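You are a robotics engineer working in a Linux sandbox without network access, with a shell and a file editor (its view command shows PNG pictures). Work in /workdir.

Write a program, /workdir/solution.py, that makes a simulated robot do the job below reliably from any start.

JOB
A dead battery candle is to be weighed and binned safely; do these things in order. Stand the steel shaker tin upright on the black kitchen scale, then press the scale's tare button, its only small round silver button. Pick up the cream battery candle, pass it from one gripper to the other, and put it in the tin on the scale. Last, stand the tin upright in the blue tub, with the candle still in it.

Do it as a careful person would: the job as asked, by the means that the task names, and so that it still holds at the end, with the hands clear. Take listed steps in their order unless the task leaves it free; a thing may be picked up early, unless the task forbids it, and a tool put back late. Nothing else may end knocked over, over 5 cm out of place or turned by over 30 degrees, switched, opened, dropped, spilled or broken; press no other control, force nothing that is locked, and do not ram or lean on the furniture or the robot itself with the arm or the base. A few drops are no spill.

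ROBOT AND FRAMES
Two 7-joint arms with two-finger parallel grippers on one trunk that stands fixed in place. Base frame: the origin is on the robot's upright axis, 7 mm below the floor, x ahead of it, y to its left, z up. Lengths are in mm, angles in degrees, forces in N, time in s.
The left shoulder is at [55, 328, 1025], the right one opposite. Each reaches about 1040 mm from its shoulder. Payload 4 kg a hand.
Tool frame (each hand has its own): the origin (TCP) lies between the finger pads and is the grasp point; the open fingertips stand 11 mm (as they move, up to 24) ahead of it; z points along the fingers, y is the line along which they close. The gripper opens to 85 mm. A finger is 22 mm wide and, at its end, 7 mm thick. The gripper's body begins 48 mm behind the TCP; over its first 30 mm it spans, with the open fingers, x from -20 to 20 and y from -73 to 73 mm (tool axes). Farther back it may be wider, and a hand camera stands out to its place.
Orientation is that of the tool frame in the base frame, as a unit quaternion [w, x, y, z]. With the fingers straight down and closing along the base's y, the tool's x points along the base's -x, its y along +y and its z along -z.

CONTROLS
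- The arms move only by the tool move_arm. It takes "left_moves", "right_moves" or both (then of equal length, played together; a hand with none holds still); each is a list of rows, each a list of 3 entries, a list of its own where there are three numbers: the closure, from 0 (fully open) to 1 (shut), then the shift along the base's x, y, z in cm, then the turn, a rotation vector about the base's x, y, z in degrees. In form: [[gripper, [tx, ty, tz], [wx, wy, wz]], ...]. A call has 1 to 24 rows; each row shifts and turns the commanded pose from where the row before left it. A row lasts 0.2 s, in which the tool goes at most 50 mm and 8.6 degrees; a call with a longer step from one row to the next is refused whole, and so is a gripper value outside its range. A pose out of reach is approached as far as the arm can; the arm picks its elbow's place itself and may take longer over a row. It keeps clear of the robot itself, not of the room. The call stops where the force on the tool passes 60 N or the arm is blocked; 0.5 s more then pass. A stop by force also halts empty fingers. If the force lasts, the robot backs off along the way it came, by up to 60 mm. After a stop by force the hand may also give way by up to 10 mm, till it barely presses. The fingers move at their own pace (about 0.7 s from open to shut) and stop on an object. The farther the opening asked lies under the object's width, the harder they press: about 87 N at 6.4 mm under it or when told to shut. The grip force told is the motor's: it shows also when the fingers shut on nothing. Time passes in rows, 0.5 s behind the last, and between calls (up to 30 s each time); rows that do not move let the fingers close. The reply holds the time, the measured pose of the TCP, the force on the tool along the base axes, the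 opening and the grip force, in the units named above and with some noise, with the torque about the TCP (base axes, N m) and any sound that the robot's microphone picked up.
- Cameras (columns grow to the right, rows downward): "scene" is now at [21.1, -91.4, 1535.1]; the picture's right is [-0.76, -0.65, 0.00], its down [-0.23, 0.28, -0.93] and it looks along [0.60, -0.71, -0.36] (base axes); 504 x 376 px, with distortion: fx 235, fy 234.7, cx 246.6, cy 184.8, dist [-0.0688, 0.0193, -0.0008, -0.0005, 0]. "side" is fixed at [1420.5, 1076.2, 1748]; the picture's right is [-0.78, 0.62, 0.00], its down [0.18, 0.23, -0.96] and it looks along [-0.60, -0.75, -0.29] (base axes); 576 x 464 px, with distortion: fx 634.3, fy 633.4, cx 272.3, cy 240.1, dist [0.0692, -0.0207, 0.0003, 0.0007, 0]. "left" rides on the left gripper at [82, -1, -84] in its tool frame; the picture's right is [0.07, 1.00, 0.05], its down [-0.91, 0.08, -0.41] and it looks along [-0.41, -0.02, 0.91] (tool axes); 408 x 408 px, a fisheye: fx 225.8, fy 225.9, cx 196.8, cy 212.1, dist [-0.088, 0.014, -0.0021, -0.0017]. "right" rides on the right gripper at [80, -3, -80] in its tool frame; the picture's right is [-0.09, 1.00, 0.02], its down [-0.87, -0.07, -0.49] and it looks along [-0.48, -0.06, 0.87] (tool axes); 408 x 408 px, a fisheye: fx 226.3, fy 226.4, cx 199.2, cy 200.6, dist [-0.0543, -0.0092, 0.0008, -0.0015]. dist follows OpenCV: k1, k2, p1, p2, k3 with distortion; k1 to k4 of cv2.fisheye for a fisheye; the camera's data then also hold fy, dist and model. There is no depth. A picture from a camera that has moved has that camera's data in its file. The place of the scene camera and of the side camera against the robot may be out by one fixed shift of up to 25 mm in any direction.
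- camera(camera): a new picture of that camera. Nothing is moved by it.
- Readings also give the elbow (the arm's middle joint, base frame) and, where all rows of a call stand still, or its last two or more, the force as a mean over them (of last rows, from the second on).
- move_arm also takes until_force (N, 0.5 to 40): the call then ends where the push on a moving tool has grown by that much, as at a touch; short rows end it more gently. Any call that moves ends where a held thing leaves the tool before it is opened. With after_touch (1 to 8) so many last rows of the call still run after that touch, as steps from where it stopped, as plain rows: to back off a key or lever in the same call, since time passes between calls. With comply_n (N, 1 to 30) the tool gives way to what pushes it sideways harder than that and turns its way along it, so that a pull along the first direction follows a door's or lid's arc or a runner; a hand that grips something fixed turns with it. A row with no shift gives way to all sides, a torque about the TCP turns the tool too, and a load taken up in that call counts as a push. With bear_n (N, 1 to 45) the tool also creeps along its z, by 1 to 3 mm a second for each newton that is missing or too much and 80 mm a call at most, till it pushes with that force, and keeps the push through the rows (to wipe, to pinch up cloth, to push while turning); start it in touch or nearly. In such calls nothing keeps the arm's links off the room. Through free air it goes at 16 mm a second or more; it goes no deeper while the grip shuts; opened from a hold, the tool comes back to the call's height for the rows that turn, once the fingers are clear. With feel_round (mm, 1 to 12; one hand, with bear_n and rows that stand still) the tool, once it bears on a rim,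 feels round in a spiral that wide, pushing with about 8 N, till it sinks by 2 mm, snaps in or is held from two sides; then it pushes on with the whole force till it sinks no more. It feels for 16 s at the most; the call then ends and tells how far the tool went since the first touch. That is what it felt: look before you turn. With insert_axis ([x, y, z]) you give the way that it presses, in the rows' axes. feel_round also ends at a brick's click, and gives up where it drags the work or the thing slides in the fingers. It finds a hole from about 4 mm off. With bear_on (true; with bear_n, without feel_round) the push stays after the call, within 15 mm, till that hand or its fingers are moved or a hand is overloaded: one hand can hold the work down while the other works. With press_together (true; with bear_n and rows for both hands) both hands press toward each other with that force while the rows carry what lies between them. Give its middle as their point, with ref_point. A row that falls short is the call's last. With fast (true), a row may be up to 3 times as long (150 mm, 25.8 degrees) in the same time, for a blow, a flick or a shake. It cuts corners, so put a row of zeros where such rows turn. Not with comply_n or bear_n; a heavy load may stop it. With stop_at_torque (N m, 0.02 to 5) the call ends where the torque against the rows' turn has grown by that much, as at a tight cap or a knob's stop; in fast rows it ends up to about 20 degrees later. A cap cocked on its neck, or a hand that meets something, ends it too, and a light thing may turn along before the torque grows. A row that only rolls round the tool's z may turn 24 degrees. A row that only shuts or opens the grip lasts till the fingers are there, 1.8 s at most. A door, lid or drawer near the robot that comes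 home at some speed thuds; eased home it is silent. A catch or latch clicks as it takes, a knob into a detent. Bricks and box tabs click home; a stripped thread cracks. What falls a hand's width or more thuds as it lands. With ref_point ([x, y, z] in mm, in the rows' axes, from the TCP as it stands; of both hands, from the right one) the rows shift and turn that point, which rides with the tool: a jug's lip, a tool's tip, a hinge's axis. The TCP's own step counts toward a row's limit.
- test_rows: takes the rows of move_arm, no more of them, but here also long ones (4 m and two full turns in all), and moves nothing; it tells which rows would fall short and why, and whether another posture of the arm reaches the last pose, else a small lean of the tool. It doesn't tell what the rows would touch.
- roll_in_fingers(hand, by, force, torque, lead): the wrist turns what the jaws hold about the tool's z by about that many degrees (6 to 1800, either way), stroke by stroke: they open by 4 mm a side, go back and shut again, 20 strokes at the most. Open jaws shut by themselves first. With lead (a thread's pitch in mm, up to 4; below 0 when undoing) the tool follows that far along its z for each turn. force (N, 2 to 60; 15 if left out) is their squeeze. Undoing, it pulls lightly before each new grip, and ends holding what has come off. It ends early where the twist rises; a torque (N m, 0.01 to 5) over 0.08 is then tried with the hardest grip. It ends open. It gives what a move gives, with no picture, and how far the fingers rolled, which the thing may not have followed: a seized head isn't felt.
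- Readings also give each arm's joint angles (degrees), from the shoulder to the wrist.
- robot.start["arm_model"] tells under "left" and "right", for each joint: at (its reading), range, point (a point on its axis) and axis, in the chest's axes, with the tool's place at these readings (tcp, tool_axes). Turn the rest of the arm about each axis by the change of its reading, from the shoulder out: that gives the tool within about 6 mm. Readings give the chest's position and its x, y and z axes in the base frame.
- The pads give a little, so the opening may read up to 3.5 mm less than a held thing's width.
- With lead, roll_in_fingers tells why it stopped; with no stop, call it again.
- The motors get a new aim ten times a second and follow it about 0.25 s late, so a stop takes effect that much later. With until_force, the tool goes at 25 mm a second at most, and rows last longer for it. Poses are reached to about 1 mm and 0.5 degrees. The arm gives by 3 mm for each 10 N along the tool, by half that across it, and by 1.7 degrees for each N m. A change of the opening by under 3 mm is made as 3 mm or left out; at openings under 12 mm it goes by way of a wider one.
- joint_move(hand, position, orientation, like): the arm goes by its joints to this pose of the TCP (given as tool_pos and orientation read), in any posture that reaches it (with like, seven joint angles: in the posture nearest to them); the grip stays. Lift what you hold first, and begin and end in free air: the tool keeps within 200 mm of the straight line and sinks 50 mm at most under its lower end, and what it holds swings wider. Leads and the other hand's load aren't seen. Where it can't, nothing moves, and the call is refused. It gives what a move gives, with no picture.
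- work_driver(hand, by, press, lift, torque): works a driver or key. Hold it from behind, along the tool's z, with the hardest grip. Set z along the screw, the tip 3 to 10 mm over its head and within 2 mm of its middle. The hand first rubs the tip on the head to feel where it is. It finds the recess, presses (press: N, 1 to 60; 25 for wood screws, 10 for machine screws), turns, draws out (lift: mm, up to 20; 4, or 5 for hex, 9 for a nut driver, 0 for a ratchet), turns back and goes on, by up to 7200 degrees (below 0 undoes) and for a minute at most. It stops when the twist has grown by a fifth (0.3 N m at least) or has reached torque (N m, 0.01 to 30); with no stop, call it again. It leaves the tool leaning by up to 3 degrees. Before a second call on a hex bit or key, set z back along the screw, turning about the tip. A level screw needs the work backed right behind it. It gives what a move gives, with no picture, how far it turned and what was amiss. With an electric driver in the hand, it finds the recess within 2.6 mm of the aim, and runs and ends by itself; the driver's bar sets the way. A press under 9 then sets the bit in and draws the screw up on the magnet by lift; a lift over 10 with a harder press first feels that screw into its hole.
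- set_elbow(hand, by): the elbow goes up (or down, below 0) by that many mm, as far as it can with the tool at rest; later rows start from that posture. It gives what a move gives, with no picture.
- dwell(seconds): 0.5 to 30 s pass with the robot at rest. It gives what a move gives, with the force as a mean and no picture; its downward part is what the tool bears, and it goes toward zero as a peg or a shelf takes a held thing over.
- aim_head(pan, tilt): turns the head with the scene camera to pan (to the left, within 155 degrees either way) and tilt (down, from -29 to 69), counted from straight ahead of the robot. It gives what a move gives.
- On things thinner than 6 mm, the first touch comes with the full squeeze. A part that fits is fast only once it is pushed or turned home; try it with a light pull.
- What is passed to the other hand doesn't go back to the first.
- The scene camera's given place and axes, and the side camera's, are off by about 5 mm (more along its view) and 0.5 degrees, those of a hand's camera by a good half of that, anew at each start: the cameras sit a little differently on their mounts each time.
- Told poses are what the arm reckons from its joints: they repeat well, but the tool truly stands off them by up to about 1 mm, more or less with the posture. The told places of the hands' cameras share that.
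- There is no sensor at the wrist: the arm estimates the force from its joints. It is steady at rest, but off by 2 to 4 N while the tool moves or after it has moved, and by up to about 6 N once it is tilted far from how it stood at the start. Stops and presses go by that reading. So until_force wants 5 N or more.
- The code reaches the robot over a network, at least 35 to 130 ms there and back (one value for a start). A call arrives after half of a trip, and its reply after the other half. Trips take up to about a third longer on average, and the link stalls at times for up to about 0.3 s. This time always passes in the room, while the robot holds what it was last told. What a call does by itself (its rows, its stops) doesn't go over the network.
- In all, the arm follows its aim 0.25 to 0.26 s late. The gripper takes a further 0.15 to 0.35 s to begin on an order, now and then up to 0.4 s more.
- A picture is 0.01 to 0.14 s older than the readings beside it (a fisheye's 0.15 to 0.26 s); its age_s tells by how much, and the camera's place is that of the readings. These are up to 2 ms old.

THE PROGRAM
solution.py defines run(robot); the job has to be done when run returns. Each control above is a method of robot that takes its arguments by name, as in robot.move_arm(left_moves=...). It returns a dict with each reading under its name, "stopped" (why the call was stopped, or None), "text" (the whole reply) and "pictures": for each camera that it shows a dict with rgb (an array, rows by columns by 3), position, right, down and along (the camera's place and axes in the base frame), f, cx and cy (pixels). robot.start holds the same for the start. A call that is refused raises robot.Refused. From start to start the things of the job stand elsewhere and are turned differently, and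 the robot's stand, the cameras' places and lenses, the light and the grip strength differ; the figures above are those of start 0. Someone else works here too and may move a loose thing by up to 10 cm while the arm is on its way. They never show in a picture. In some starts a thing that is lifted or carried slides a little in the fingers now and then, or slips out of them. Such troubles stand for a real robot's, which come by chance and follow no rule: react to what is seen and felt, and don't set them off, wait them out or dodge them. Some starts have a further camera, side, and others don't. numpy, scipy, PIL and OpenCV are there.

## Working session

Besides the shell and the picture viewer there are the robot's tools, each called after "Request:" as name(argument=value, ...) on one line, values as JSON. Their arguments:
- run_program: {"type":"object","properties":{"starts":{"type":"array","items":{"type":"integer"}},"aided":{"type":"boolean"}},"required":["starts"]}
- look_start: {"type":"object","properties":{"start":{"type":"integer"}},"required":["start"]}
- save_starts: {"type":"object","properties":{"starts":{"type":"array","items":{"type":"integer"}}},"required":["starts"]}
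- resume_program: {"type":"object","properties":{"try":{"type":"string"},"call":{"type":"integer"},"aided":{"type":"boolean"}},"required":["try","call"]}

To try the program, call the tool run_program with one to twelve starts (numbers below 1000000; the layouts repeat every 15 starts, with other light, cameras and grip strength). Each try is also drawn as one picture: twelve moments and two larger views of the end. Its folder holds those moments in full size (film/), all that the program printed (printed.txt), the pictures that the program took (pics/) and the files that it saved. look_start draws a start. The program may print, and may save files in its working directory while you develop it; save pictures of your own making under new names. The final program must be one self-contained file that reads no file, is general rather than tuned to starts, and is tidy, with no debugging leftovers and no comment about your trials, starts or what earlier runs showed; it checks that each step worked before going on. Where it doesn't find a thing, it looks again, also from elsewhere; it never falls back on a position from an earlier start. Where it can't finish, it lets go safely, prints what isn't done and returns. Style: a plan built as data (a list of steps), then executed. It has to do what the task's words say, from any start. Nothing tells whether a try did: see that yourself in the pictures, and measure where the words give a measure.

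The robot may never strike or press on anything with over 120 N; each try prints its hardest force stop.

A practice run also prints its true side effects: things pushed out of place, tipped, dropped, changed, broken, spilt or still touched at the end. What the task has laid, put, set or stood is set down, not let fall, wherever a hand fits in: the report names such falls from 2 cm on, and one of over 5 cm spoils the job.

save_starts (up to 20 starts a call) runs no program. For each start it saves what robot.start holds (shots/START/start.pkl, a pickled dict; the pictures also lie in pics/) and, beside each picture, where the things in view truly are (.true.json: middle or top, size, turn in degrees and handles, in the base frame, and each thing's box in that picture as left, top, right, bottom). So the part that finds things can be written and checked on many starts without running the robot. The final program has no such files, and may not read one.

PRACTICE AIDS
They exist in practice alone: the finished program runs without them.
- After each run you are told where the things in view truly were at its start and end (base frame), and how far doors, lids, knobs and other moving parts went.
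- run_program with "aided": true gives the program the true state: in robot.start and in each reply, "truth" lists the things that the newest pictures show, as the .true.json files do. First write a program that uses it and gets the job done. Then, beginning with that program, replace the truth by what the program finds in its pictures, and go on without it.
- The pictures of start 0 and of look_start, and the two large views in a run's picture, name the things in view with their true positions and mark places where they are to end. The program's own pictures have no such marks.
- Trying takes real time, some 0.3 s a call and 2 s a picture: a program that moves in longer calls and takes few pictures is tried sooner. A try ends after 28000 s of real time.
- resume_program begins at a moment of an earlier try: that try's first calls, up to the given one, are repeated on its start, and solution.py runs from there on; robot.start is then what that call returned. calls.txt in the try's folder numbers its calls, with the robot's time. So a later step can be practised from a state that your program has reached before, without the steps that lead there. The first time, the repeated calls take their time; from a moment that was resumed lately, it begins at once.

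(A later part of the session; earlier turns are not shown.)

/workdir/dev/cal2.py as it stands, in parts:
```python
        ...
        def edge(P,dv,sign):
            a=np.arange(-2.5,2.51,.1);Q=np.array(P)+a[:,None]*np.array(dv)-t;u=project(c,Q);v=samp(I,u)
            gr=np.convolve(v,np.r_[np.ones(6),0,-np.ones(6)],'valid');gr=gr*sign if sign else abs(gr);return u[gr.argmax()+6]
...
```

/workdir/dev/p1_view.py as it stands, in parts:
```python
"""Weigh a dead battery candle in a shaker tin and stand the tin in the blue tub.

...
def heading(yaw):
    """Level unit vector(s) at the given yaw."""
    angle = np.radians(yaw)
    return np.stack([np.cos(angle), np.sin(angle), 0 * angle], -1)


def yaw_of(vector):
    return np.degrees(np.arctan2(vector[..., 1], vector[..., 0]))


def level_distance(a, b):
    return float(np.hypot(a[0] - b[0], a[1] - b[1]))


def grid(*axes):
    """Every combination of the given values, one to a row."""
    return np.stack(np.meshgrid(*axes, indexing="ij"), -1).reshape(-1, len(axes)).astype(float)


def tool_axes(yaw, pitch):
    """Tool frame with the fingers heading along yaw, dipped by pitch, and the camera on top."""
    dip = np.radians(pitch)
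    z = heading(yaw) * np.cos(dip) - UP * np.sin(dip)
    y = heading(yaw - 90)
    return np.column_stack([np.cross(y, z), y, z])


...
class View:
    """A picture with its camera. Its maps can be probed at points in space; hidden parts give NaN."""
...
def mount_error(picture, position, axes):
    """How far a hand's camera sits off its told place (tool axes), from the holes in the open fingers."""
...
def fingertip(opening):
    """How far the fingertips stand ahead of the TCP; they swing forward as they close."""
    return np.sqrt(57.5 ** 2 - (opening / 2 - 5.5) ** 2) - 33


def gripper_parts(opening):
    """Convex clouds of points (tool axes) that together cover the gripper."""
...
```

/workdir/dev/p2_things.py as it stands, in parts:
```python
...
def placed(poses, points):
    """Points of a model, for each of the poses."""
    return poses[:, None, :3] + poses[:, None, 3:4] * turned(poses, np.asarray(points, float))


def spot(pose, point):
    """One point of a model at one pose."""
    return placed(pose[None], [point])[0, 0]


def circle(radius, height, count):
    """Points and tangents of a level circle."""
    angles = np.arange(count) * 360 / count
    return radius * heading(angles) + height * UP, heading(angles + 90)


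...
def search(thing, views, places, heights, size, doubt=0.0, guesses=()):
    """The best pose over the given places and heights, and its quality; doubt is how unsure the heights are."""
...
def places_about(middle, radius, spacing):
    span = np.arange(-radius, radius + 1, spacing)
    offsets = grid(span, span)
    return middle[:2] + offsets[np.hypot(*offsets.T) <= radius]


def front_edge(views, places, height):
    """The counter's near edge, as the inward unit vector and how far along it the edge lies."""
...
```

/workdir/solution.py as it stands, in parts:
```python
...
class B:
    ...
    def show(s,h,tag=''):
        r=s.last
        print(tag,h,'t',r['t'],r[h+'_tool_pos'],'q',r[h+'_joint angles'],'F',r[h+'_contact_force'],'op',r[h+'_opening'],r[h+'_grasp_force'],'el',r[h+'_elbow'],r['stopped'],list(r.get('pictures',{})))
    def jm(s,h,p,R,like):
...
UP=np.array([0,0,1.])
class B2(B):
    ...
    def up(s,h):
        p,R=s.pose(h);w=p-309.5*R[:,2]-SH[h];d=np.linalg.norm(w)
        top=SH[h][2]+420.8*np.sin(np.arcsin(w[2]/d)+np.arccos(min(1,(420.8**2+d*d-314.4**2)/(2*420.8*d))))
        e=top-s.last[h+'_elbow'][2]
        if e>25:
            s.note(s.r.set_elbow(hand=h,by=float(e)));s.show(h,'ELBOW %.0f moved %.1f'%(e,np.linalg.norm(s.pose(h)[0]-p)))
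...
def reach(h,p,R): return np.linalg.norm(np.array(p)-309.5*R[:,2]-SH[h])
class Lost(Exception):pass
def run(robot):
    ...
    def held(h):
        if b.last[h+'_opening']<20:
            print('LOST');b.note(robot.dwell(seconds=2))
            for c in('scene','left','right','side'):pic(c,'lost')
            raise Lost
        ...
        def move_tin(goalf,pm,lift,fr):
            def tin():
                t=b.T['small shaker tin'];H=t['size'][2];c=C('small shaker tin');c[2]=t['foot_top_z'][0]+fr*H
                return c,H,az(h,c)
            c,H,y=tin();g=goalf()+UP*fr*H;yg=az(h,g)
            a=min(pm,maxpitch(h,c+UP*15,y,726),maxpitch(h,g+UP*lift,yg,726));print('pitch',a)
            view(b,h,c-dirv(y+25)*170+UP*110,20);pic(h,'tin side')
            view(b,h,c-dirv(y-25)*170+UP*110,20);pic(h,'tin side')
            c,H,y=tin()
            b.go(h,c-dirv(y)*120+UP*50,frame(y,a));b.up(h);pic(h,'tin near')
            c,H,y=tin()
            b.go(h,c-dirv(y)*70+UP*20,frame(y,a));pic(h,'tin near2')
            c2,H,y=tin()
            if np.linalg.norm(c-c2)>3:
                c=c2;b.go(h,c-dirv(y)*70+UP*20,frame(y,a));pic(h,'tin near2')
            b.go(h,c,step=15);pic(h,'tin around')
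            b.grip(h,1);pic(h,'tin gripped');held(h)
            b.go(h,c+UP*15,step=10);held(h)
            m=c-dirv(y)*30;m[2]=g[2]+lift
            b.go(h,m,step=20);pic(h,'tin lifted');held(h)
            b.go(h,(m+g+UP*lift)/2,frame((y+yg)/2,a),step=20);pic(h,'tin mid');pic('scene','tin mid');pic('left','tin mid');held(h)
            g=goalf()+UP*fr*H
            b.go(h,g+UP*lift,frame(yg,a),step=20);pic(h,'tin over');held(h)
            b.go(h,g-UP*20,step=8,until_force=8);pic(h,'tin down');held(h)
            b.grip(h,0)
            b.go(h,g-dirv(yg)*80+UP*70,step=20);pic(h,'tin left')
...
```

```bash
cd /workdir; cat > dev/p3_robot.py <<'E'


# ----------------------------------------------------------------------------------------- arms

UPPER_ARM, FOREARM, WRIST = 420.8, 314.4, 309.5
STRETCH = 726                                # longest comfortable way from the shoulder to the wrist
WIDE = 85                                    # the gripper's full opening
EYE = np.array([82.0, 0.0, -82.0])           # about where a hand's camera sits, in tool axes
HAND_BALLS = np.array([[0, 0, -10, 25], [0, 50, -65, 25], [0, -50, -65, 25], [82, 0, -90, 35],
                       *([0, 0, z, 50] for z in range(-110, -320, -50))], float)


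class Trouble(Exception):
    """Something didn't go as meant; the step may be tried again."""


def toe(opening):
    """The lowest corner of the fingers of a dipped hand, in tool axes."""
    return np.array([-11.0, 0.0, fingertip(opening)])


class Arm:
    """One arm with its gripper and its camera."""

    def __init__(self, cell, hand):
        self.cell, self.hand, self.side = cell, hand, 1 if hand == "left" else -1
        self.shoulder = np.array(cell.reading["chest position"], float) + [60, 330 * self.side, 0]
        self.closure = 0.0
        self.mount_error = None
        self.held = None      # the thing in the fingers
        self.foot = None      # where its foot is, in tool axes
        self.refuge = None    # where that foot can be set down, and the tool axes that keep the thing upright

    @property
    def position(self):
        return np.array(self.cell.reading[self.hand + "_tool_pos"], float)

    @property
    def axes(self):
        return Rotation.from_quat(np.roll(self.cell.reading[self.hand + "_orientation"], -1)).as_matrix()

    @property
    def opening(self):
        return float(np.clip(self.cell.reading[self.hand + "_opening"], 0, WIDE))

    def bearing(self, place):
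        return float(yaw_of(place[:2] - self.shoulder[:2]))

    def stretch(self, position, axes):
        return float(np.linalg.norm(position - WRIST * axes[:, 2] - self.shoulder))

    def steepest(self, place, point, most):
        """The steepest pitch, up to most, at which a point of the tool reaches a place head-on."""
        for pitch in range(int(most), -1, -1):
            axes = tool_axes(self.bearing(place), pitch)
            if self.stretch(place - axes @ point, axes) < STRETCH:
                return pitch
        raise Trouble(f"{np.round(place)} is out of the {self.hand} arm's reach")

    def posture(self, position, axes):
        """Joint angles that reach a pose with the elbow up."""
        wrist = position - WRIST * axes[:, 2] - self.shoulder
        span = np.clip(np.linalg.norm(wrist), 200, UPPER_ARM + FOREARM - 1)
        spread = np.arccos((UPPER_ARM ** 2 + span ** 2 - FOREARM ** 2) / (2 * UPPER_ARM * span))
        lean = np.degrees(np.arccos(wrist[2] / np.linalg.norm(wrist)) - spread)
        bend = np.degrees(np.arccos((span ** 2 - UPPER_ARM ** 2 - FOREARM ** 2) / (2 * UPPER_ARM * FOREARM)))
        forearm = Rotation.from_euler("ZY", [yaw_of(wrist), lean + bend], degrees=True).as_matrix()
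        hand = forearm.T @ axes * [-1, -1, 1]
        twist = (yaw_of(hand[:, 2]) + 90) % 180 - 90 if abs(hand[1, 2]) > 0.05 else 0.0
        flex = np.degrees(np.arctan2(hand[:, 2] @ heading(twist), hand[2, 2]))
        roll = np.degrees(np.arctan2(hand[1, 0] - hand[0, 1], hand[0, 0] + hand[1, 1])) - twist
        angles = -self.side * yaw_of(wrist), lean, 0, bend, self.side * twist, flex, self.side * roll
        return [float(angle) for angle in angles]

    def travel(self, position, axes):
        """Go through free air by the joints, into the elbow-up posture."""
        self.cell.call("joint_move", hand=self.hand, position=position.tolist(), like=self.posture(position, axes),
                       orientation=np.roll(Rotation.from_matrix(axes).as_quat(), 1).tolist())

    def glide(self, position, axes, stride, **options):
        """Go straight toward a pose in rows of at most stride; gives the last reply."""
        shift, turn = position - self.position, Rotation.from_matrix(axes @ self.axes.T).as_rotvec(degrees=True)
        count = int(max(np.linalg.norm(shift) / stride, np.linalg.norm(turn) / min(8, stride / 4))) + 1
        row = [self.closure, (shift / count / 10).tolist(), (turn / count).tolist()]
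        for done in range(0, count, 24):
            reply = self.cell.call("move_arm", **{self.hand + "_moves": [row] * min(24, count - done)}, **options)
            if self.held and self.opening < self.held.RADIUS:
                lost = self.part_with(self.position + self.axes @ self.foot)
                raise Trouble(f"the {lost.name} has left the {self.hand} hand")
            if reply["stopped"]:
                break
        return reply

    def move(self, position, axes=None, stride=25, **options):
        """Go straight to a pose and check that the tool is there."""
        axes = self.axes if axes is None else axes
        for _ in range(3):
            stopped = self.glide(position, axes, stride, **options)["stopped"]
            if stopped:
                raise Trouble(f"the {self.hand} arm was stopped: {stopped}")
            self.cell.settle()
            error = np.linalg.norm(self.position - position)
            if error < 1.5:
                return
        if error > 5:
            raise Trouble(f"the {self.hand} arm stays {error:.0f} mm short of its aim")

    def grip(self, opening):
        self.closure = float(np.clip(1 - opening / WIDE, 0, 1))
        self.cell.call("move_arm", **{self.hand + "_moves": [[self.closure, [0, 0, 0], [0, 0, 0]]] * 2})
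        self.cell.settle()

    def clasp(self, thing, pose, widths):
        """Shut the fingers on a thing and check that they stop at its width."""
        self.grip(0)
        if not widths[0] * pose[3] < self.opening < widths[1] * pose[3]:
            found = self.opening
            self.grip(widths[1] * pose[3] + 10)
            raise Trouble(f"the {self.hand} hand shut to {found:.0f} mm, which isn't the {thing.name}")
        self.held, self.foot = thing, (pose[:3] - self.position) @ self.axes * [1, 0, 1]
        self.refuge = pose[:3].copy(), self.axes

    def carry(self, place, axes=None, stride=20, **options):
        """Bring the foot of the held thing to a place."""
        axes = self.axes if axes is None else axes
        self.move(place - axes @ self.foot, axes, stride, **options)

    def set_down(self, place, axes):
        """Lower the held thing until it is borne, and check that this is at the height expected."""
        self.carry(place + 14 * UP, axes, stride=8, until_force=9)
        touched = self.glide(place - 30 * UP - axes @ self.foot, axes, 2, until_force=7)["stopped"]
        above = (self.position + self.axes @ self.foot - place)[2]
        if not touched or abs(above) > 11:
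            raise Trouble(f"the {self.held.name} is not borne at the height expected, but {above:+.0f} mm from it")
        self.glide(self.position + UP, axes, 2)

    def part_with(self, place):
        """Note that the held thing is now at about this place."""
        thing, self.held = self.held, None
        self.cell.poses[thing][:3] = place
        return thing

    def rise(self):
        """Draw the empty hand back and up, to where it clears the things on the counter."""
        lack = self.cell.hover - self.position[2]
        if lack > 10:
            self.move(self.position - 55 * self.axes[:, 2] + 5 * UP, stride=15)
            self.move(np.append(self.position[:2], max(self.cell.hover, self.position[2])), stride=45)

    def blockers(self):
        """Convex clouds of points that cover the gripper and a tin in it."""
        parts = gripper_parts(self.opening)
        if self.held is TIN:
            upright, size = self.refuge[1], self.cell.size
            rings = circle(TIN.FOOT_RADIUS + 3, 0, 12)[0], circle(TIN.RADIUS + 4, TIN.HEIGHT, 24)[0]
            parts.append(self.foot + size * np.vstack(rings) @ upright)
        return [self.position + part @ self.axes.T for part in parts]

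    def look(self, subject=None, masked=True):
        """A picture from this hand's camera, with both grippers masked out unless told otherwise."""
        self.cell.settle()
        picture = self.cell.robot.camera(camera=self.hand)["pictures"][self.hand]
        if self.mount_error is None and self.opening > WIDE - 1:
            self.mount_error = mount_error(picture, self.position, self.axes)
        shift = 0.0 if self.mount_error is None else self.axes @ self.mount_error
        blockers = self.cell.left.blockers() + self.cell.right.blockers() if masked else ()
        return View(picture, shift, blockers, subject)

    def inspect(self, subject, aside, back):
        """Take the camera to a place short of the subject and to one side of it, and look."""
        yaw = self.bearing(subject)
        eye = subject - back * heading(yaw) + aside * heading(yaw + 90)
        eye[2] = self.cell.hover + np.linalg.norm(EYE)
        dip = np.degrees(np.arctan2(eye[2] - subject[2], back))
        axes = tool_axes(self.bearing(eye), self.steepest(eye, EYE, np.clip(dip - 16, 15, 55)))
        self.rise()
        self.travel(eye - axes @ EYE, axes)
        return self.look(subject)

    def stand_back(self, yaw, radius=520, height=None):
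        """Hold the empty hand high and near the trunk, with its camera on the counter."""
        height = self.cell.counter + 300 if height is None else height
        self.travel(np.append((self.shoulder + radius * heading(yaw))[:2], height), tool_axes(yaw, 36))


# ---------------------------------------------------------------------------- what the robot knows

# Rounds of pictures, each as (hand, yaw from the head's, distance from the shoulder).
SURVEYS = (
    (("right", -20, 520), ("left", -15, 520), ("right", 8, 520)),
    (("right", 28, 540), ("left", 8, 540), ("right", -5, 560)),
    (("right", -45, 480), ("left", -35, 500), ("left", 35, 480), ("right", 15, 400)),
    (("left", 65, 480), ("right", 50, 450), ("right", -75, 480), ("left", 0, 400)),
)


class Cell:
    """The robot, and where it has last seen each thing."""

    def __init__(self, robot):
        self.robot, self.reading, self.at_rest = robot, robot.start, True
        self.left, self.right = Arm(self, "left"), Arm(self, "right")
        self.facing = robot.start["head pan, tilt"][0]
        self.poses = {}
        self.counter = self.edge = None
        self.size = 1.0

    def call(self, control, **arguments):
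        self.reading, self.at_rest = getattr(self.robot, control)(**arguments), control == "dwell"
        return self.reading

    def settle(self):
        """Pictures are older than the readings beside them, so both are taken at rest."""
        if not self.at_rest:
            self.call("dwell", seconds=0.5)

    @property
    def hover(self):
        """The height of a TCP whose hand clears the tin on the scale."""
        return self.counter + (SCALE.HEIGHT + TIN.HEIGHT) * self.size + 50

    def depth(self, places):
        """How far places lie behind the counter's near edge."""
        return places[..., :2] @ self.edge[0][:2] - self.edge[1]

    def seat(self, base):
        """Where a thing stands in the middle of the scale's pan or of the tub's floor."""
        return spot(self.poses[base], base.SEAT)

    def tin_stands_on(self, base):
        pose = self.poses[base]
        offset = self.poses[TIN][:3] - self.seat(base)
        across = np.abs([offset @ heading(pose[4]), offset @ heading(pose[4] + 90)])
        return abs(offset[2]) < 7 and bool((across < pose[3] * np.array(base.SEAT_HALF)).all())

    def tin_clearance(self, position, axes):
        """The gap between the tin and a hand in the given pose."""
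        offsets = position + HAND_BALLS[:, :3] @ axes.T - spot(self.poses[TIN], TIN.HEIGHT * UP)
        beside = np.maximum(np.hypot(offsets[:, 0], offsets[:, 1]) - TIN.RADIUS * self.size, 0)
        return float((np.hypot(beside, np.maximum(offsets[:, 2], 0)) - HAND_BALLS[:, 3]).min())

    def survey(self, stations):
        """Pictures from the hands, held high above anything that stands on a counter."""
        views = []
        for hand, turn, radius in stations:
            arm = getattr(self, hand)
            height = arm.shoulder[2] + 355 if self.counter is None else None
            try:
                arm.stand_back(self.facing + turn, radius, height)
            except self.robot.Refused:
                continue
            if arm.opening < WIDE - 1:
                arm.grip(WIDE)
            views.append(arm.look())
        return views

    def within_reach(self, spacing):
        places = places_about(np.zeros(2), 1400, spacing)
        nearest = np.min([np.hypot(*(places - arm.shoulder[:2]).T) for arm in (self.left, self.right)], 0)
        return places[(nearest > 350) & (nearest < 1080) & (places @ heading(self.facing)[:2] > 0)]

    def supports(self, thing):
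        """The heights at which a thing may stand."""
        levels = [0] if thing in (TUB, SCALE) else [0, SCALE.HEIGHT]
        return self.counter + self.size * np.array(levels, float)

    def seek(self, thing, views, radius=None):
        """Search pictures for a thing, about its last place or everywhere, and note where it is."""
        if radius is None:
            places, guesses = self.within_reach(1.4 * thing.spacing), []
        else:
            places, guesses = places_about(self.poses[thing], radius, thing.spacing), [self.poses[thing]]
        pose, quality = search(thing, views, places, self.supports(thing), self.size, 3, guesses)
        support = min(self.supports(thing), key=lambda height: abs(height - pose[2]))
        found = quality > thing.least and abs(support - pose[2]) < 12
        log('seek', thing, pose, quality, found)  #DEV
        if found:
            self.poses[thing] = fit(thing, views, np.r_[pose[:2], support, pose[3:]], [3, 3, 0, 0, 1], rounds=8)[0]
        return found

    def locate(self, thing, arm):
        """Measure a thing from nearby. If it isn't there, look from elsewhere, and then over the whole counter."""
        for stations in SURVEYS[:3]:
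            views, subject = [], spot(np.r_[self.poses[thing][:2], self.counter, self.poses[thing][3:]], thing.focus)
            short = max(0, level_distance(subject, arm.shoulder) - 900)
            for aside, back in ((-100, 150), (100, 150), (0, 240)):
                views.append(arm.inspect(subject, aside, back + short))
                if len(views) > 1 and self.seek(thing, views, 170):
                    return views
            if self.seek(thing, views + self.survey(stations)):
                print(f"The {thing.name} is found again.")
        raise Trouble(f"the {thing.name} is not to be seen standing anywhere")

    def confirm(self, thing, *views, tolerance=10):
        """Check that a thing is still at its place, and refine that place."""
        known = self.poses[thing]
        pose, _ = fit(thing, views, known, [4, 4, 0, 0, 1], slack=2.0, rounds=4)
        pose, quality = fit(thing, views, pose, [2, 2, 0, 0, 1], rounds=8)
        log('confirm', thing, pose, quality, level_distance(pose, known))  #DEV
        if quality < thing.least or level_distance(pose, known) > tolerance:
            raise Trouble(f"the {thing.name} is no longer seen where it was")
        self.poses[thing] = pose
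        return pose

    def gauge(self, arm, *views):
        """Measure the thing in a hand anew, since it may have slid in the fingers."""
        thing, foot = arm.held, arm.position + arm.axes @ arm.foot
        pose, quality = search(thing, views, foot[None, :2], foot[2] + np.arange(-30, 4), self.size, 1)
        log('gauge', thing, pose, quality, pose[:3] - foot)  #DEV
        if quality < thing.least or level_distance(pose, foot) > 14:
            raise Trouble(f"the {thing.name} doesn't sit as it should in the {arm.hand} hand")
        arm.foot = (pose[:3] - arm.position) @ arm.axes * [1, 0, 1]
        return pose
E
cat > dev/p4_steps.py <<'E'


# ---------------------------------------------------------------------------------------- steps

def find_things(cell):
    """Find the tub, which tells the counter's height, then the other things and the counter's edge."""
    views, cell.poses, cell.counter = [], {}, None
    for stations in SURVEYS:
        views += cell.survey(stations)
        if cell.counter is None:
            find_counter(cell, views)
        elif all([cell.seek(thing, views) for thing in find_scale(cell, views)] or [False]):
            cell.edge = front_edge(views, np.array([pose[:2] for pose in cell.poses.values()]), cell.counter)
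            return
    missing = [thing.name for thing in (TUB, SCALE, TIN, CANDLE) if thing not in cell.poses]
    raise Trouble("not found: " + ", ".join(missing))


def find_counter(cell, views):
    views = views + [View(cell.robot.camera(camera="scene")["pictures"]["scene"])]
    pose, _ = search(TUB, views, cell.within_reach(30), np.arange(650, 1250, 30), 1.0, doubt=15)
    pose, quality = fit(TUB, views, pose, [10, 10, 10, 0.03, 2])
    log('counter', TUB, pose, quality, '')  #DEV
    if quality > TUB.least:
        cell.counter, cell.size = pose[2:4]


def find_scale(cell, views):
    """The scale's sharp marks give the counter's height and the size of things; gives what is left to find."""
    pose, quality = search(SCALE, views, cell.within_reach(10), cell.counter + np.array([-12, 12]), cell.size, 8)
    log('scale0', SCALE, pose, quality, '')  #DEV
    if quality < 0.8 * SCALE.least:
        return ()
    near = [cell.right.inspect(spot(pose, SCALE.focus), aside, 130) for aside in (130, -130)]
    pose, quality = fit(SCALE, views + 2 * near, pose, [3, 3, 4, 0.015, 1])
    log('scale1', SCALE, pose, quality, '')  #DEV
    if quality < SCALE.least:
        return ()
    views += near
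    cell.poses[SCALE], (cell.counter, cell.size) = pose, pose[2:4]
    return TUB, TIN, CANDLE


def reach_for(cell, arm, thing, axes, foot, gaps):
    """Bring the open fingers round a thing in stages, checking at each that it is still there.

    foot is where the thing's foot is to end up, in tool axes; gaps are the ways left at each stage.
    """
    away = 0.4 * UP - heading(yaw_of(axes[:, 2]))
    start = cell.poses[thing][:3] - axes @ foot + (gaps[0] + 15) * away
    arm.rise()
    arm.travel(np.append(start[:2], cell.hover), axes)
    for gap in gaps:
        pose = cell.poses[thing]
        arm.move(pose[:3] - axes @ foot + gap * away, axes, **({} if gap else {"stride": 5, "until_force": 12}))
        cell.confirm(thing, arm.look(spot(pose, thing.focus), masked=False))
    arm.move(cell.poses[thing][:3] - axes @ foot, axes, stride=5)


def stand_tin(cell, base, wall):
    """Stand the tin on the scale or in the tub; wall is how high it has to be lifted to get there."""
    arm, watcher = cell.right, cell.left
    watcher.rise()
    watcher.stand_back(watcher.bearing(cell.poses[SCALE]))
    cell.locate(base, arm)
    cell.locate(TIN, arm)
    if cell.tin_stands_on(base):
        return

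    def goal():
        seat = cell.seat(base)
        nearer = np.interp(level_distance(seat, arm.shoulder), [800, 950], [0, 24])
        return seat - nearer * heading(arm.bearing(seat))

    tin, grasp = cell.poses[TIN][:3], 0.66 * TIN.HEIGHT * cell.size * UP
    clear = cell.counter + wall * cell.size + 22
    pitch = min(arm.steepest(np.append(place[:2], clear + 8) + grasp, np.zeros(3), 27) for place in (tin, goal()))
    axes = tool_axes(arm.bearing(tin), pitch)
    reach_for(cell, arm, TIN, axes, -grasp @ axes, (80, 45, 0))
    arm.clasp(TIN, cell.poses[TIN], (62, 79))
    arm.carry(np.append(cell.poses[TIN][:2], clear), stride=10)
    cell.gauge(arm, arm.look(arm.position, masked=False))

    halfway = np.append((cell.poses[TIN][:2] + goal()[:2]) / 2, clear)
    halfway -= max(0, cell.depth(halfway) - FREE_DEPTH) * cell.edge[0]
    axes = tool_axes(arm.bearing(goal()), pitch)
    arm.carry(halfway, tool_axes(arm.bearing(halfway), pitch))
    arm.carry(np.append(goal()[:2], clear), axes)
    place = goal()
    cell.gauge(arm, arm.look(arm.position, masked=False))
    watcher.look()  #DEV
    arm.set_down(place, axes)
    arm.part_with(place)
    arm.grip(WIDE)
    cell.locate(TIN, arm)
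    if not cell.tin_stands_on(base):
        raise Trouble(f"the tin doesn't stand as it should on the {base.name}")


def press_tare(cell):
    """Press the tare button with the shut fingertips, harder each time until it clicks."""
    arm, point = cell.right, toe(0) - [0, 0, 1.5]
    cell.locate(SCALE, arm)
    button = spot(cell.poses[SCALE], SCALE.BUTTON)

    def merit(option):
        axes = tool_axes(arm.bearing(button) + option[0], option[1])
        position = button - axes @ point
        beyond = max(0, arm.stretch(position + 25 * UP, axes) - STRETCH)
        return min(cell.tin_clearance(position, axes), 25) - 10 * beyond - 0.2 * abs(option[0]) + 0.2 * option[1]

    turn, pitch = max(grid(range(-30, 31, 10), range(22, 51, 4)), key=merit)
    axes, ahead = tool_axes(arm.bearing(button) + turn, pitch), heading(arm.bearing(button) + turn)
    start = button - axes @ point - 45 * ahead + 35 * UP
    arm.travel(np.append((start - 30 * ahead)[:2], cell.hover), tool_axes(arm.bearing(start), min(pitch, 25)))
    arm.grip(0)
    for force in (12, 22, 36):
        arm.move(start, axes)
        above = spot(cell.confirm(SCALE, arm.look()), SCALE.BUTTON) - axes @ point + 14 * UP
        arm.move(above, axes)
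        clicked = "click" in arm.glide(above - 40 * UP, axes, 2, until_force=force)["text"]
        arm.move(above, axes)
        if clicked:
            break
    arm.move(start, axes)
    cell.call("dwell", seconds=2)
    arm.look()  #DEV
    arm.rise()
    arm.grip(WIDE)
    if not clicked:
        raise Trouble("the tare button didn't click")


def candle_grasp(cell, arm, place):
    """Tool axes for a grasp low on the candle's side, and where the candle's foot then is in them."""
    yaw = arm.bearing(place)
    axes = tool_axes(yaw, LOW_PITCH)
    return axes, toe(2 * CANDLE.RADIUS * cell.size) - (6.5 * heading(yaw) + 3 * UP) @ axes


def overreach(cell, arm, place):
    """By how much a candle at this place is beyond an arm's reach."""
    axes, foot = candle_grasp(cell, arm, place)
    return arm.stretch(place[:3] - axes @ foot, axes) - STRETCH


def nudge_candle(cell):
    """Slide the candle into the left arm's reach with the inside of one open finger of the right hand."""
    arm, options = cell.right, []
    cell.locate(CANDLE, arm)
    candle = cell.poses[CANDLE][:3]
    for turn, pitch, way in grid(range(0, 61, 10), [27, 35], range(20, 141, 5)):
        yaw = arm.bearing(candle) + turn
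        axes, end = tool_axes(yaw, pitch), candle + way * heading(yaw + 90)
        foot = toe(WIDE) - (8 * heading(yaw) + 5 * UP) @ axes
        stretch = max(arm.stretch(place - axes @ foot, axes) for place in (candle, end))
        if cell.depth(end) > 38 and stretch < STRETCH and cell.tin_clearance(candle - axes @ foot, axes) > 35:
            cost = 5 * max(overreach(cell, cell.left, end), -15) + way + 0.7 * turn - 0.1 * pitch
            options.append((cost, axes, foot, way))
    if not options:
        raise Trouble("the candle can't be brought into the left arm's reach")
    _, axes, foot, way = min(options, key=lambda option: option[0])
    reach_for(cell, arm, CANDLE, axes, foot, (65, 30, 0))
    play = WIDE / 2 - CANDLE.RADIUS * cell.size
    cell.poses[CANDLE][:3] -= way * axes[:, 1]
    arm.move(arm.position - (way + play) * axes[:, 1], axes, stride=5, until_force=12)
    arm.move(arm.position + play * axes[:, 1], axes)
    arm.rise()
    cell.locate(CANDLE, arm)
    arm.stand_back(arm.bearing(cell.poses[SCALE]))


def take_candle(cell, arm):
    axes, foot = candle_grasp(cell, arm, cell.poses[CANDLE])
    reach_for(cell, arm, CANDLE, axes, foot, (65, 30, 0))
    arm.clasp(CANDLE, cell.poses[CANDLE], (34, 45))
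    arm.carry(cell.poses[CANDLE][:3] + 20 * UP - 5 * heading(yaw_of(axes[:, 2])), stride=10)


def meeting_place(cell, foot, right_pitch):
    """Where both hands reach the candle at right angles, low over the counter; with the left hand's yaw."""
    left, right, options = cell.left, cell.right, []
    candle, scale = cell.poses[CANDLE], placed(cell.poses[SCALE][None], SCALE.marks)[0]
    places = places_about(candle, 420, 15)
    places = np.column_stack([places, np.full(len(places), cell.counter + 30)])
    depth = cell.depth(places)
    from_scale = np.linalg.norm(places[:, None, :2] - scale[:, :2], axis=2).min(1)
    costs = (0.1 * np.linalg.norm(places - candle[:3], axis=1) + 2 * np.maximum(60 - depth, 0)
             + 2 * np.maximum(depth - FREE_DEPTH, 0) + np.maximum(60 - from_scale, 0))
    for yaw in np.arange(-110, 10, 4):
        hands = ((left, tool_axes(yaw, LOW_PITCH), foot), (right, tool_axes(yaw + CROSSING, right_pitch), [-40, 0, 45]))
        total = costs.copy()
        for arm, axes, point in hands:
            wrists = places - axes @ point - WRIST * axes[:, 2] - arm.shoulder
            total += 30 * np.maximum(np.linalg.norm(wrists, axis=1) - (STRETCH - 4), 0)
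            total += 0.002 * (yaw_of(wrists) - yaw_of(axes[:, 2])) ** 2
        for index in np.argsort(total)[:25]:
            gap = min(cell.tin_clearance(places[index] - axes @ point, axes) for _, axes, point in hands)
            options.append((total[index] + 10 * max(35 - gap, 0), index, yaw))
    _, index, yaw = min(options)
    return places[index], yaw


def pass_candle(cell):
    """The left hand picks the candle up by its foot, and the right hand takes it over by its top."""
    left, right, width = cell.left, cell.right, 2 * CANDLE.RADIUS * cell.size
    right.rise()
    right.stand_back(right.bearing(cell.poses[SCALE]) - 10)
    cell.locate(CANDLE, left)
    if overreach(cell, left, cell.poses[CANDLE]) > 4:
        left.stand_back(cell.facing + 15)
        nudge_candle(cell)
    take_candle(cell, left)

    rim = spot(cell.poses[TIN], TIN.HEIGHT * UP)
    pitch = np.clip(right.steepest(rim, toe(width), 48) + 12, 40, 48)
    place, yaw = meeting_place(cell, left.foot, pitch)
    start = left.position + left.axes @ left.foot
    left.carry(np.append(start[:2], max(start[2], place[2])) - max(0, cell.depth(start) - FREE_DEPTH) * cell.edge[0])
    left.carry(place, tool_axes(yaw, LOW_PITCH))

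    axes, point = tool_axes(yaw + CROSSING, pitch), toe(width) - [0, 0, 3]
    level = (left.position + left.axes @ toe(width))[2] + 34.5 - 0.45 * (pitch - 40)
    near = np.append(place[:2], level) - axes @ point - 45 * axes[:, 2]
    far = np.append(near[:2], cell.hover) - 110 * heading(right.bearing(near - WRIST * axes[:, 2]))
    right.travel(far, axes)
    right.grip(width + 16)
    right.move(near, axes)
    pose = cell.gauge(left, left.look(place, masked=False), right.look(place, masked=False))
    if spot(pose, CANDLE.HEIGHT * UP)[2] - level < 9:
        raise Trouble("too little of the candle stands out of the left hand")
    right.move(np.append(pose[:2], level) - axes @ point, axes, stride=5, until_force=12)
    right.clasp(CANDLE, pose, (34, 45))
    right.refuge[0][2] = cell.counter
    left.part_with(place)
    left.grip(width + 12)
    left.move(left.position - 70 * left.axes[:, 2], stride=12)
    left.rise()
    left.grip(WIDE)
    left.stand_back(cell.facing + 15)
    if right.opening < CANDLE.RADIUS:
        right.part_with(place)
        raise Trouble("the candle fell as it was passed")


def put_candle_in_tin(cell):
    """Lower the candle into the tin as far as the fingers allow, let go, and look inside."""
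    arm, width = cell.right, 2 * CANDLE.RADIUS * cell.size
    rim = spot(cell.poses[TIN], TIN.HEIGHT * UP)
    upright = np.degrees(np.arcsin(-arm.refuge[1][2, 2]))
    yaw = arm.bearing(rim)
    high = tool_axes(yaw, arm.steepest(rim + 22 * UP, arm.foot, upright))
    low = tool_axes(yaw, arm.steepest(rim, toe(width), upright))
    arm.carry(rim + 22 * UP - 120 * heading(yaw - 30), high)
    cell.confirm(TIN, arm.look(rim))
    rim = spot(cell.poses[TIN], TIN.HEIGHT * UP)
    arm.carry(rim + 22 * UP, high)
    middle = low @ (arm.foot + toe(width)) / 2
    arm.move(np.append((rim - middle)[:2], (rim - low @ toe(width))[2]), low, stride=5, until_force=9)
    arm.part_with(cell.poses[TIN][:3])
    arm.grip(width + 8)
    arm.look()  #DEV
    arm.move(arm.position + 45 * UP - 20 * heading(yaw), high, stride=10)
    arm.grip(WIDE)
    arm.look()  #DEV
    arm.move(arm.position - 80 * heading(yaw))
    arm.look()  #DEV


def clear_hands(cell):
    for arm in (cell.left, cell.right):
        arm.rise()
        arm.stand_back(cell.facing + 10 * arm.side)


def let_go_safely(cell):
    """Set down whatever is held where it was taken, and lift both hands clear of the things."""
    if cell.counter is None:
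        return
    for arm in sorted((cell.left, cell.right), key=lambda arm: arm.held is not None):
        try:
            if arm.held:
                place, axes = arm.refuge
                foot = arm.position + arm.axes @ arm.foot
                height = max(foot[2], place[2] + 15)
                if level_distance(foot, place) > 15:
                    height = max(height + 40, cell.counter + TUB.HEIGHT * cell.size + 25)
                    arm.carry(np.append(foot[:2], height))
                arm.carry(np.append(place[:2], height), axes)
                arm.set_down(place, axes)
                arm.part_with(place)
                arm.grip(WIDE)
            arm.rise()
            arm.grip(WIDE)
        except (Trouble, cell.robot.Refused) as trouble:
            print(f"While letting go: {trouble}")


# ----------------------------------------------------------------------------------------- plan

FREE_DEPTH = 140    # things are carried within this distance of the counter's edge, in front of the clutter
LOW_PITCH = 20      # the flattest a hand can lie with its fingertips at the counter
CROSSING = 93       # the angle between the two hands as the candle is passed

Step = namedtuple("Step", "words action arguments tries")

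PLAN = [
    Step("find the things", find_things, (), 2),
    Step("stand the tin on the scale", stand_tin, (SCALE, SCALE.HEIGHT), 5),
    Step("press the tare button", press_tare, (), 3),
    Step("pick up the candle and pass it to the other hand", pass_candle, (), 5),
    Step("put the candle in the tin", put_candle_in_tin, (), 1),
    Step("stand the tin in the blue tub", stand_tin, (TUB, TUB.HEIGHT), 5),
    Step("take the hands clear", clear_hands, (), 2),
]


def attempt(cell, step):
    for _ in range(step.tries):
        try:
            step.action(cell, *step.arguments)
            return True
        except (Trouble, cell.robot.Refused) as trouble:
            print(f"Trying to {step.words}: {trouble}")
            let_go_safely(cell)
    return False


def run(robot):
    cell = Cell(robot)
    for index, step in enumerate(PLAN):
        if not attempt(cell, step):
            print("Not done: " + "; ".join(left.words for left in PLAN[index:]))
            return
        print("Done:", step.words)
E
cat > dev/p9_dev.py <<'E'


# ---- development wrapper
import pickle, time, traceback, sys, builtins
np.set_printoptions(precision=1, suppress=True, linewidth=170)
_run, _T, _S, _LOG, _OUT = run, {}, [], [], []
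def _w(*a): _LOG.append(' '.join(str(x) for x in a))
def print(*a): _w('##', *a); _OUT.append(' '.join(map(str, a)))
def _true(th):
    try:
        sc = _T['kitchen scale']; size = sc['size'][1] / 220
        if th is SCALE:
            x = np.array([*sc['centre'][:2], sc['foot_top_z'][0], size, sc['yaw']]); x[:3] = spot(x, [-1, -86, 0]); return x
        if th is TUB:
            t = _T['blue tub']; return np.array([*t.get('top', t.get('centre'))[:2], sc['foot_top_z'][0], size, t['yaw']])
        t = _T['small shaker tin' if th is TIN else 'battery candle']; return np.array([*t['centre'][:2], t['foot_top_z'][0], size, -t['tilt']])
    except KeyError: return None
def log(tag, th, pose, q, more):
    t = _true(th); e = pose.copy()
    if t is not None: e = pose - t; e[3] *= 100; e[4] = (e[4] + 90) % 180 - 90
    _w('SEE', tag, th.name, 'pic', len(_S) - 1, pose[:3], 'err', e if t is not None else '', 'q %.2f' % q, np.round(more, 1) if isinstance(more, (float, np.ndarray)) else more)
class _Spy:
    def __init__(s, r): s.r, s.start, s.Refused, s.last = r, r.start, r.Refused, r.start; s.note(r.start)
    def note(s, r):
        for t in r.get('truth') or (): _T[t['name']] = t
    def __getattr__(s, name):
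        def f(**k):
            where = '/'.join(f.name for f in traceback.extract_stack()[:-1] if f.filename == _w.__code__.co_filename and f.name not in ('run', 'attempt', 'call', '<module>'))
            try: r = getattr(s.r, name)(**k)
            except s.Refused as e: _w('REFUSED', where, e); raise
            s.note(r); s.n = s.__dict__.get('n', 0) + 1
            if name == 'camera':
                _S.append(dict(tag=where, cam=k['camera'], pic=r['pictures'][k['camera']], truth=r.get('truth', []), read={a: b for a, b in s.last.items() if a not in ('pictures', 'truth', 'text')}))
                _w(s.n, 'PIC', len(_S) - 1, k['camera'], where, ' '.join('%s%s/%s' % (n[-3:], [int(v) for v in _T[n]['centre']], _T[n]['tilt']) for n in ('small shaker tin', 'battery candle', 'kitchen scale') if n in _T))
            else:
                s.last = r; h = k.get('hand') or ('left' if 'left_moves' in k else 'right')
                extra = [l for l in r['text'].split('\n') if not l.startswith(('left_', 'right_', 'chest', 'head p', 't:', 'left joints', 'right joints'))]
                if name != 'dwell' or 'heard' in r['text']:
                    _w(s.n, where, h[0], r['t'], r[h + '_tool_pos'], 'q', [int(v) for v in r[h + '_joint angles']], 'F', r[h + '_contact_force'], 'op', r[h + '_opening'], r['stopped'] or '', extra or '')
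            return r
        return f
def run(robot):
    t0 = time.time(); spy = _Spy(robot)
    try: _run(spy)
    except Exception: print(traceback.format_exc()[-900:])
    pickle.dump(_S, open('shots.pkl', 'wb')); open('log.txt', 'w').write('\n'.join(_LOG) + '\n')
    builtins.print('\n'.join(o for o in _OUT if not o.startswith('Done')), sum(o.startswith('Done') for o in _OUT), 'steps', spy.n, 'calls', len(_S), 'pics', spy.last['t'], 's')
E
cat > dev/build.sh <<'E'
cd /workdir
if [ "$1" = final ]; then cat dev/p[1-4]_*.py | grep -v '#DEV' > solution.py; else cat dev/p[1-4]_*.py dev/p9_dev.py > solution.py; fi
python -c "import solution" && wc -l solution.py; rm -rf __pycache__
E
sh dev/build.sh
```

```text
1102 solution.py
```

Request:
run_program(starts=[12,9], aided=true)

```text
start 12: the program ran to its end; ended at 331 s after 254 calls; force stops 0; side effects: none; picture: runs/009_start12/film.png
truly, at the start (base frame, mm): small shaker tin middle [901.0, -417.0, 1141.0], turned 164.0 degrees; kitchen scale pan top [890.0, -248.0, 1092.0], turned -76.0 degrees; kitchen scale tare button middle [799.0, -331.0, 1093.0], slid to -0.0 (shut 0.0, open 2.0); battery candle middle [878.0, 96.0, 1115.0], turned 86.0 degrees; blue tub top [870.0, -768.0, 1077.0], turned 157.0 degrees
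truly, at the end (base frame, mm): small shaker tin middle [854.0, -760.0, 1145.0], turned 138.0 degrees; kitchen scale pan top [890.0, -248.0, 1092.0], turned -76.0 degrees; kitchen scale tare button middle [799.0, -331.0, 1093.0], slid to -0.0 (shut 0.0, open 2.0); battery candle middle [858.0, -760.0, 1123.0], turned -18.0 degrees; blue tub top [870.0, -768.0, 1077.0], turned 157.0 degrees
truly, parts that move: kitchen scale tare button slides from 0 (shut) to 2 (open) mm: -0 at the start, -0 to 0.3 on the way, -0 at the end; first candle button slides from 0 (shut) to 3 (open) mm: -0 at the start, -0 to -0 on the way, -0 at the end
Trying to stand the tin on the scale: the tin is no longer seen where it was 7 steps 254 calls 53 pics 330.8 s

start 9: the program ran to its end; ended at 354 s after 263 calls; force stops 0; side effects: none; picture: runs/009_start9/film.png
truly, at the start (base frame, mm): small shaker tin middle [303.0, -799.0, 1169.0], turned -148.0 degrees; kitchen scale pan top [530.0, -754.0, 1118.0], turned -150.0 degrees; battery candle middle [750.0, -468.0, 1142.0], turned 0.0 degrees; kitchen scale middle [520.0, -737.0, 1108.0], turned -150.0 degrees; blue tub middle [181.0, -1039.0, 1136.0], turned -158.0 degrees
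truly, at the end (base frame, mm): small shaker tin middle [182.0, -1034.0, 1173.0], turned -163.0 degrees; kitchen scale pan top [530.0, -754.0, 1118.0], turned -150.0 degrees; kitchen scale tare button middle [423.0, -687.0, 1119.0], slid to -0.0 (shut 0.0, open 2.0); battery candle middle [181.0, -1037.0, 1150.0], turned -114.0 degrees; first candle button middle [171.0, -1032.0, 1170.0], slid to -0.0 (shut 0.0, open 3.0); kitchen scale middle [520.0, -737.0, 1108.0], turned -150.0 degrees; blue tub middle [181.0, -1039.0, 1136.0], turned -158.0 degrees; bitters bottle middle [635.0, -951.0, 1179.0], turned -119.0 degrees; bitters bottle middle [666.0, -884.0, 1179.0], turned -46.0 degrees
truly, parts that move: first candle button slides from 0 (shut) to 3 (open) mm: -0 at the start, -0 to -0 on the way, -0 at the end; kitchen scale tare button slides from 0 (shut) to 2 (open) mm: -0 at the start, -0 to 1.7 on the way, -0 at the end
 7 steps 263 calls 55 pics 354.4 s
```

```bash
cd /workdir; grep -h "^SEE\|^##" runs/009_start12/log.txt | cut -c5-150; grep "press_tare/glide\|set_down\|heard" runs/009_start*/log.txt | cut -c10-330
```

```text
counter blue tub pic 3 [ 861.  -759.8 1089.2] err [-9.   8.2 16.2 -4.3  0.5] q 0.63 
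scale0 scale pic 6 [ 787.7 -275.  1077.9] err [ 3.5 -2.2  4.9 -4.3  0.8] q 0.50 
scale1 scale pic 8 [ 786.6 -274.3 1073.5] err [ 2.5 -1.5  0.5 -0.1  0.6] q 0.56 
seek blue tub pic 8 [ 873.2 -772.  1073.8] err [ 3.2 -4.   0.8 -0.1  0.8] q 0.81 True
seek tin pic 8 [ 903.2 -417.3 1074.5] err [ 2.2 -0.3  1.5 -0.1  0. ] q 0.53 True
seek candle pic 8 [ 879.3   94.4 1077.5] err [ 1.3 -1.6  4.5 -0.1  0. ] q 0.67 True
one: find the things
seek scale pic 10 [ 786.  -274.2 1072. ] err [ 1.9 -1.3 -1.  -0.1  0.9] q 0.59 True
seek tin pic 12 [ 903.  -417.2 1072.9] err [ 2.  -0.2 -0.1 -0.1  0. ] q 0.64 True
confirm tin pic 13 [ 898.9 -423.9 1073.5] err [ 39.9 -20.9   0.5  -0.1   0. ] q 0.04 7.8
rying to stand the tin on the scale: the tin is no longer seen where it was
seek scale pic 15 [ 786.1 -273.8 1072.3] err [ 2.  -1.  -0.7 -0.1  0.9] q 0.58 True
seek tin pic 17 [ 860.2 -403.3 1072.9] err [ 1.2 -0.3 -0.1 -0.1  0. ] q 0.59 True
confirm tin pic 18 [ 860.3 -403.5 1073.5] err [ 1.3 -0.5  0.5 -0.1  0. ] q 0.68 0.5
confirm tin pic 19 [ 859.6 -403.3 1073.5] err [ 0.6 -0.3  0.5 -0.1  0. ] q 0.69 0.6
confirm tin pic 20 [ 861.3 -403.9 1073.5] err [ 0.3  0.1  0.5 -0.1  0. ] q 0.68 1.8
gauge tin pic 21 [ 863.9 -404.  1113.7] err [ 0.9  0.  -0.3 -0.1  0. ] q 0.70 [ 1.9 -0.1 -1.1]
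gauge tin pic 22 [ 885.4 -248.3 1115.1] err [ 0.4 -0.3  0.1 -0.1  1. ] q 0.66 [-1.  -0.2  0.3]
seek tin pic 25 [ 886.4 -247.7 1092.2] err [ 1.4  0.3  0.2 -0.1  0. ] q 0.57 True
one: stand the tin on the scale
seek scale pic 27 [ 786.3 -273.7 1071.5] err [ 2.2 -0.8 -1.5 -0.1  0.9] q 0.46 True
confirm scale pic 28 [ 784.9 -273.9 1073.5] err [ 0.8 -1.1  0.5 -0.1  0.2] q 0.46 0.7
one: press the tare button
seek candle pic 31 [ 880.5   94.6 1075.2] err [ 2.5 -1.4  2.2 -0.1  0. ] q 0.61 True
confirm candle pic 32 [ 879.1   95.4 1073.5] err [ 1.1 -0.6  0.5 -0.1  0. ] q 0.62 2.3
confirm candle pic 33 [ 879.3   94.7 1073.5] err [ 1.3 -1.3  0.5 -0.1  0. ] q 0.64 0.7
confirm candle pic 34 [ 879.8   94.7 1073.5] err [ 1.8 -1.3  0.5 -0.1  0. ] q 0.68 0.5
gauge candle pic 36 [ 789.1   36.6 1105.7] err [ 0.1 -0.4  2.7 -0.1  0. ] q 0.52 [-0.9  1.1  2.1]
one: pick up the candle and pass it to the other hand
confirm tin pic 37 [ 887.1 -247.8 1092.3] err [ 2.1  0.2  0.3 -0.1  0. ] q 0.56 0.9
one: put the candle in the tin
seek blue tub pic 42 [ 872.6 -768.6 1073.6] err [ 2.6 -0.6  0.6 -0.1  0.4] q 0.75 True
seek tin pic 44 [ 894.5 -246.3 1092.2] err [ 1.5 -0.3  0.2 -0.1  0. ] q 0.55 True
confirm tin pic 45 [ 894.3 -245.9 1092.3] err [ 1.3  0.1  0.3 -0.1  0. ] q 0.57 0.5
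confirm tin pic 46 [ 893.8 -245.9 1092.3] err [ 0.8  0.1  0.3 -0.1  0. ] q 0.61 0.5
confirm tin pic 47 [ 894.5 -246.8 1092.3] err [ 0.5 -0.8  0.3 -0.1  0. ] q 0.61 1.2
gauge tin pic 48 [ 895.1 -247.5 1167.9] err [ 1.1 -0.5 -0.1 -0.1  0. ] q 0.61 [ 0.3 -0.3 -1.7]
gauge tin pic 49 [ 855.3 -759.  1168.7] err [ 1.3 -1.  -0.3 -0.1  0. ] q 0.69 [-0.4 -0.   0.2]
seek tin pic 52 [ 854.8 -760.3 1077.7] err [ 0.8 -0.3  0.7 -0.1  0. ] q 0.64 True
one: stand the tin in the blue tub
one: take the hands clear
start12/log.txt:87 stand_tin/set_down/carry/move/glide r 112.0 [883.7, -247.5, 1196.8] q [4, 34, -1, 61, 0, 21, 0] F [1.7, -2.6, -0.8] op 74.1  
start12/log.txt:89 stand_tin/set_down/glide r 115.9 [883.0, -247.1, 1182.0] q [5, 35, 0, 63, 0, 18, 0] F [2.8, -1.7, 4.3] op 74.1 stopped in row 11 (right hand): the force on the tool changed by as much as was asked; the commanded pose now lies on the row's line, as far along as the tool got ["stopped in row 11 (right h
start12/log.txt:90 stand_tin/set_down/glide r 116.8 [884.2, -247.3, 1182.3] q [5, 35, 0, 63, 0, 18, 0] F [2.7, -1.4, 1.9] op 74.1  
start12/log.txt:117 press_tare/glide r 150.9 [792.7, -330.1, 1119.2] q [0, 31, 1, 63, -1, 44, 0] F [-0.4, -1.3, 4.1] op 0.0 stopped in row 15 (right hand): the force on the tool changed by as much as was asked; the commanded pose now lies on the row's line, as far along as the tool got ['heard: click', "stopped in row 1
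start12/log.txt:188 put_candle_in_tin/grip r 246.9 [877.7, -248.4, 1251.5] q [8, 44, 13, 21, -12, 64, 2] F [1.3, -1.3, 1.7] op 52.0  ['heard: thud']
start12/log.txt:237 stand_tin/set_down/carry/move/glide r 306.6 [855.5, -758.8, 1182.7] q [-26, 46, 4, 43, -6, 23, 3] F [2.6, -2.0, -1.1] op 74.1  
start12/log.txt:239 stand_tin/set_down/glide r 311.2 [854.7, -757.9, 1167.9] q [-26, 46, 4, 47, -6, 20, 3] F [2.9, -3.9, 0.3] op 74.1 stopped in row 15 (right hand): the force on the tool changed by as much as was asked; the commanded pose now lies on the row's line, as far along as the tool got ["stopped in row 15 (rig
start12/log.txt:240 stand_tin/set_down/glide r 311.9 [854.6, -758.8, 1168.3] q [-27, 46, 3, 46, -6, 21, 4] F [3.8, -2.9, -2.3] op 74.1  
start9/log.txt:62 stand_tin/set_down/carry/move/glide r 87.0 [527.0, -748.6, 1227.4] q [-44, 6, -2, 97, 1, 13, 0] F [-1.0, 1.1, -0.6] op 77.2  
start9/log.txt:64 stand_tin/set_down/glide r 91.0 [526.1, -748.0, 1211.4] q [-44, 6, -2, 99, 0, 10, 0] F [-0.4, -1.8, 1.9] op 77.2 stopped in row 12 (right hand): the force on the tool changed by as much as was asked; the commanded pose now lies on the row's line, as far along as the tool got ["stopped in row 12 (right 
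start9/log.txt:65 stand_tin/set_down/glide r 92.1 [526.6, -747.9, 1212.3] q [-44, 6, -2, 99, 0, 10, 0] F [-0.1, -0.2, 1.3] op 77.2  
start9/log.txt:92 press_tare/glide r 126.8 [418.2, -680.9, 1145.4] q [-40, -1, 4, 102, 0, 37, 0] F [-0.8, 1.2, 3.9] op 0.0 stopped in row 12 (right hand): the force on the tool changed by as much as was asked; the commanded pose now lies on the row's line, as far along as the tool got ['heard: click', "stopped in row 12
start9/log.txt:199 put_candle_in_tin/grip r 271.5 [524.5, -744.9, 1282.6] q [-30, 15, 18, 60, -8, 63, 4] F [-2.5, -0.4, 0.7] op 53.5  ['heard: thud']
start9/log.txt:246 stand_tin/set_down/carry/move/glide r 329.6 [180.2, -1031.1, 1213.6] q [-69, 17, 15, 85, -21, 15, 18] F [-0.1, -0.6, -2.3] op 77.2  
start9/log.txt:248 stand_tin/set_down/glide r 333.9 [179.7, -1031.1, 1196.6] q [-72, 18, 10, 88, -23, 10, 21] F [-3.0, 1.3, 1.3] op 77.2 stopped in row 14 (right hand): the force on the tool changed by as much as was asked; the commanded pose now lies on the row's line, as far along as the tool got ["stopped in row 14 (
start9/log.txt:249 stand_tin/set_down/glide r 335.5 [180.5, -1031.4, 1197.9] q [-70, 18, 13, 87, -22, 12, 19] F [-1.9, -0.1, -0.3] op 77.2  
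```

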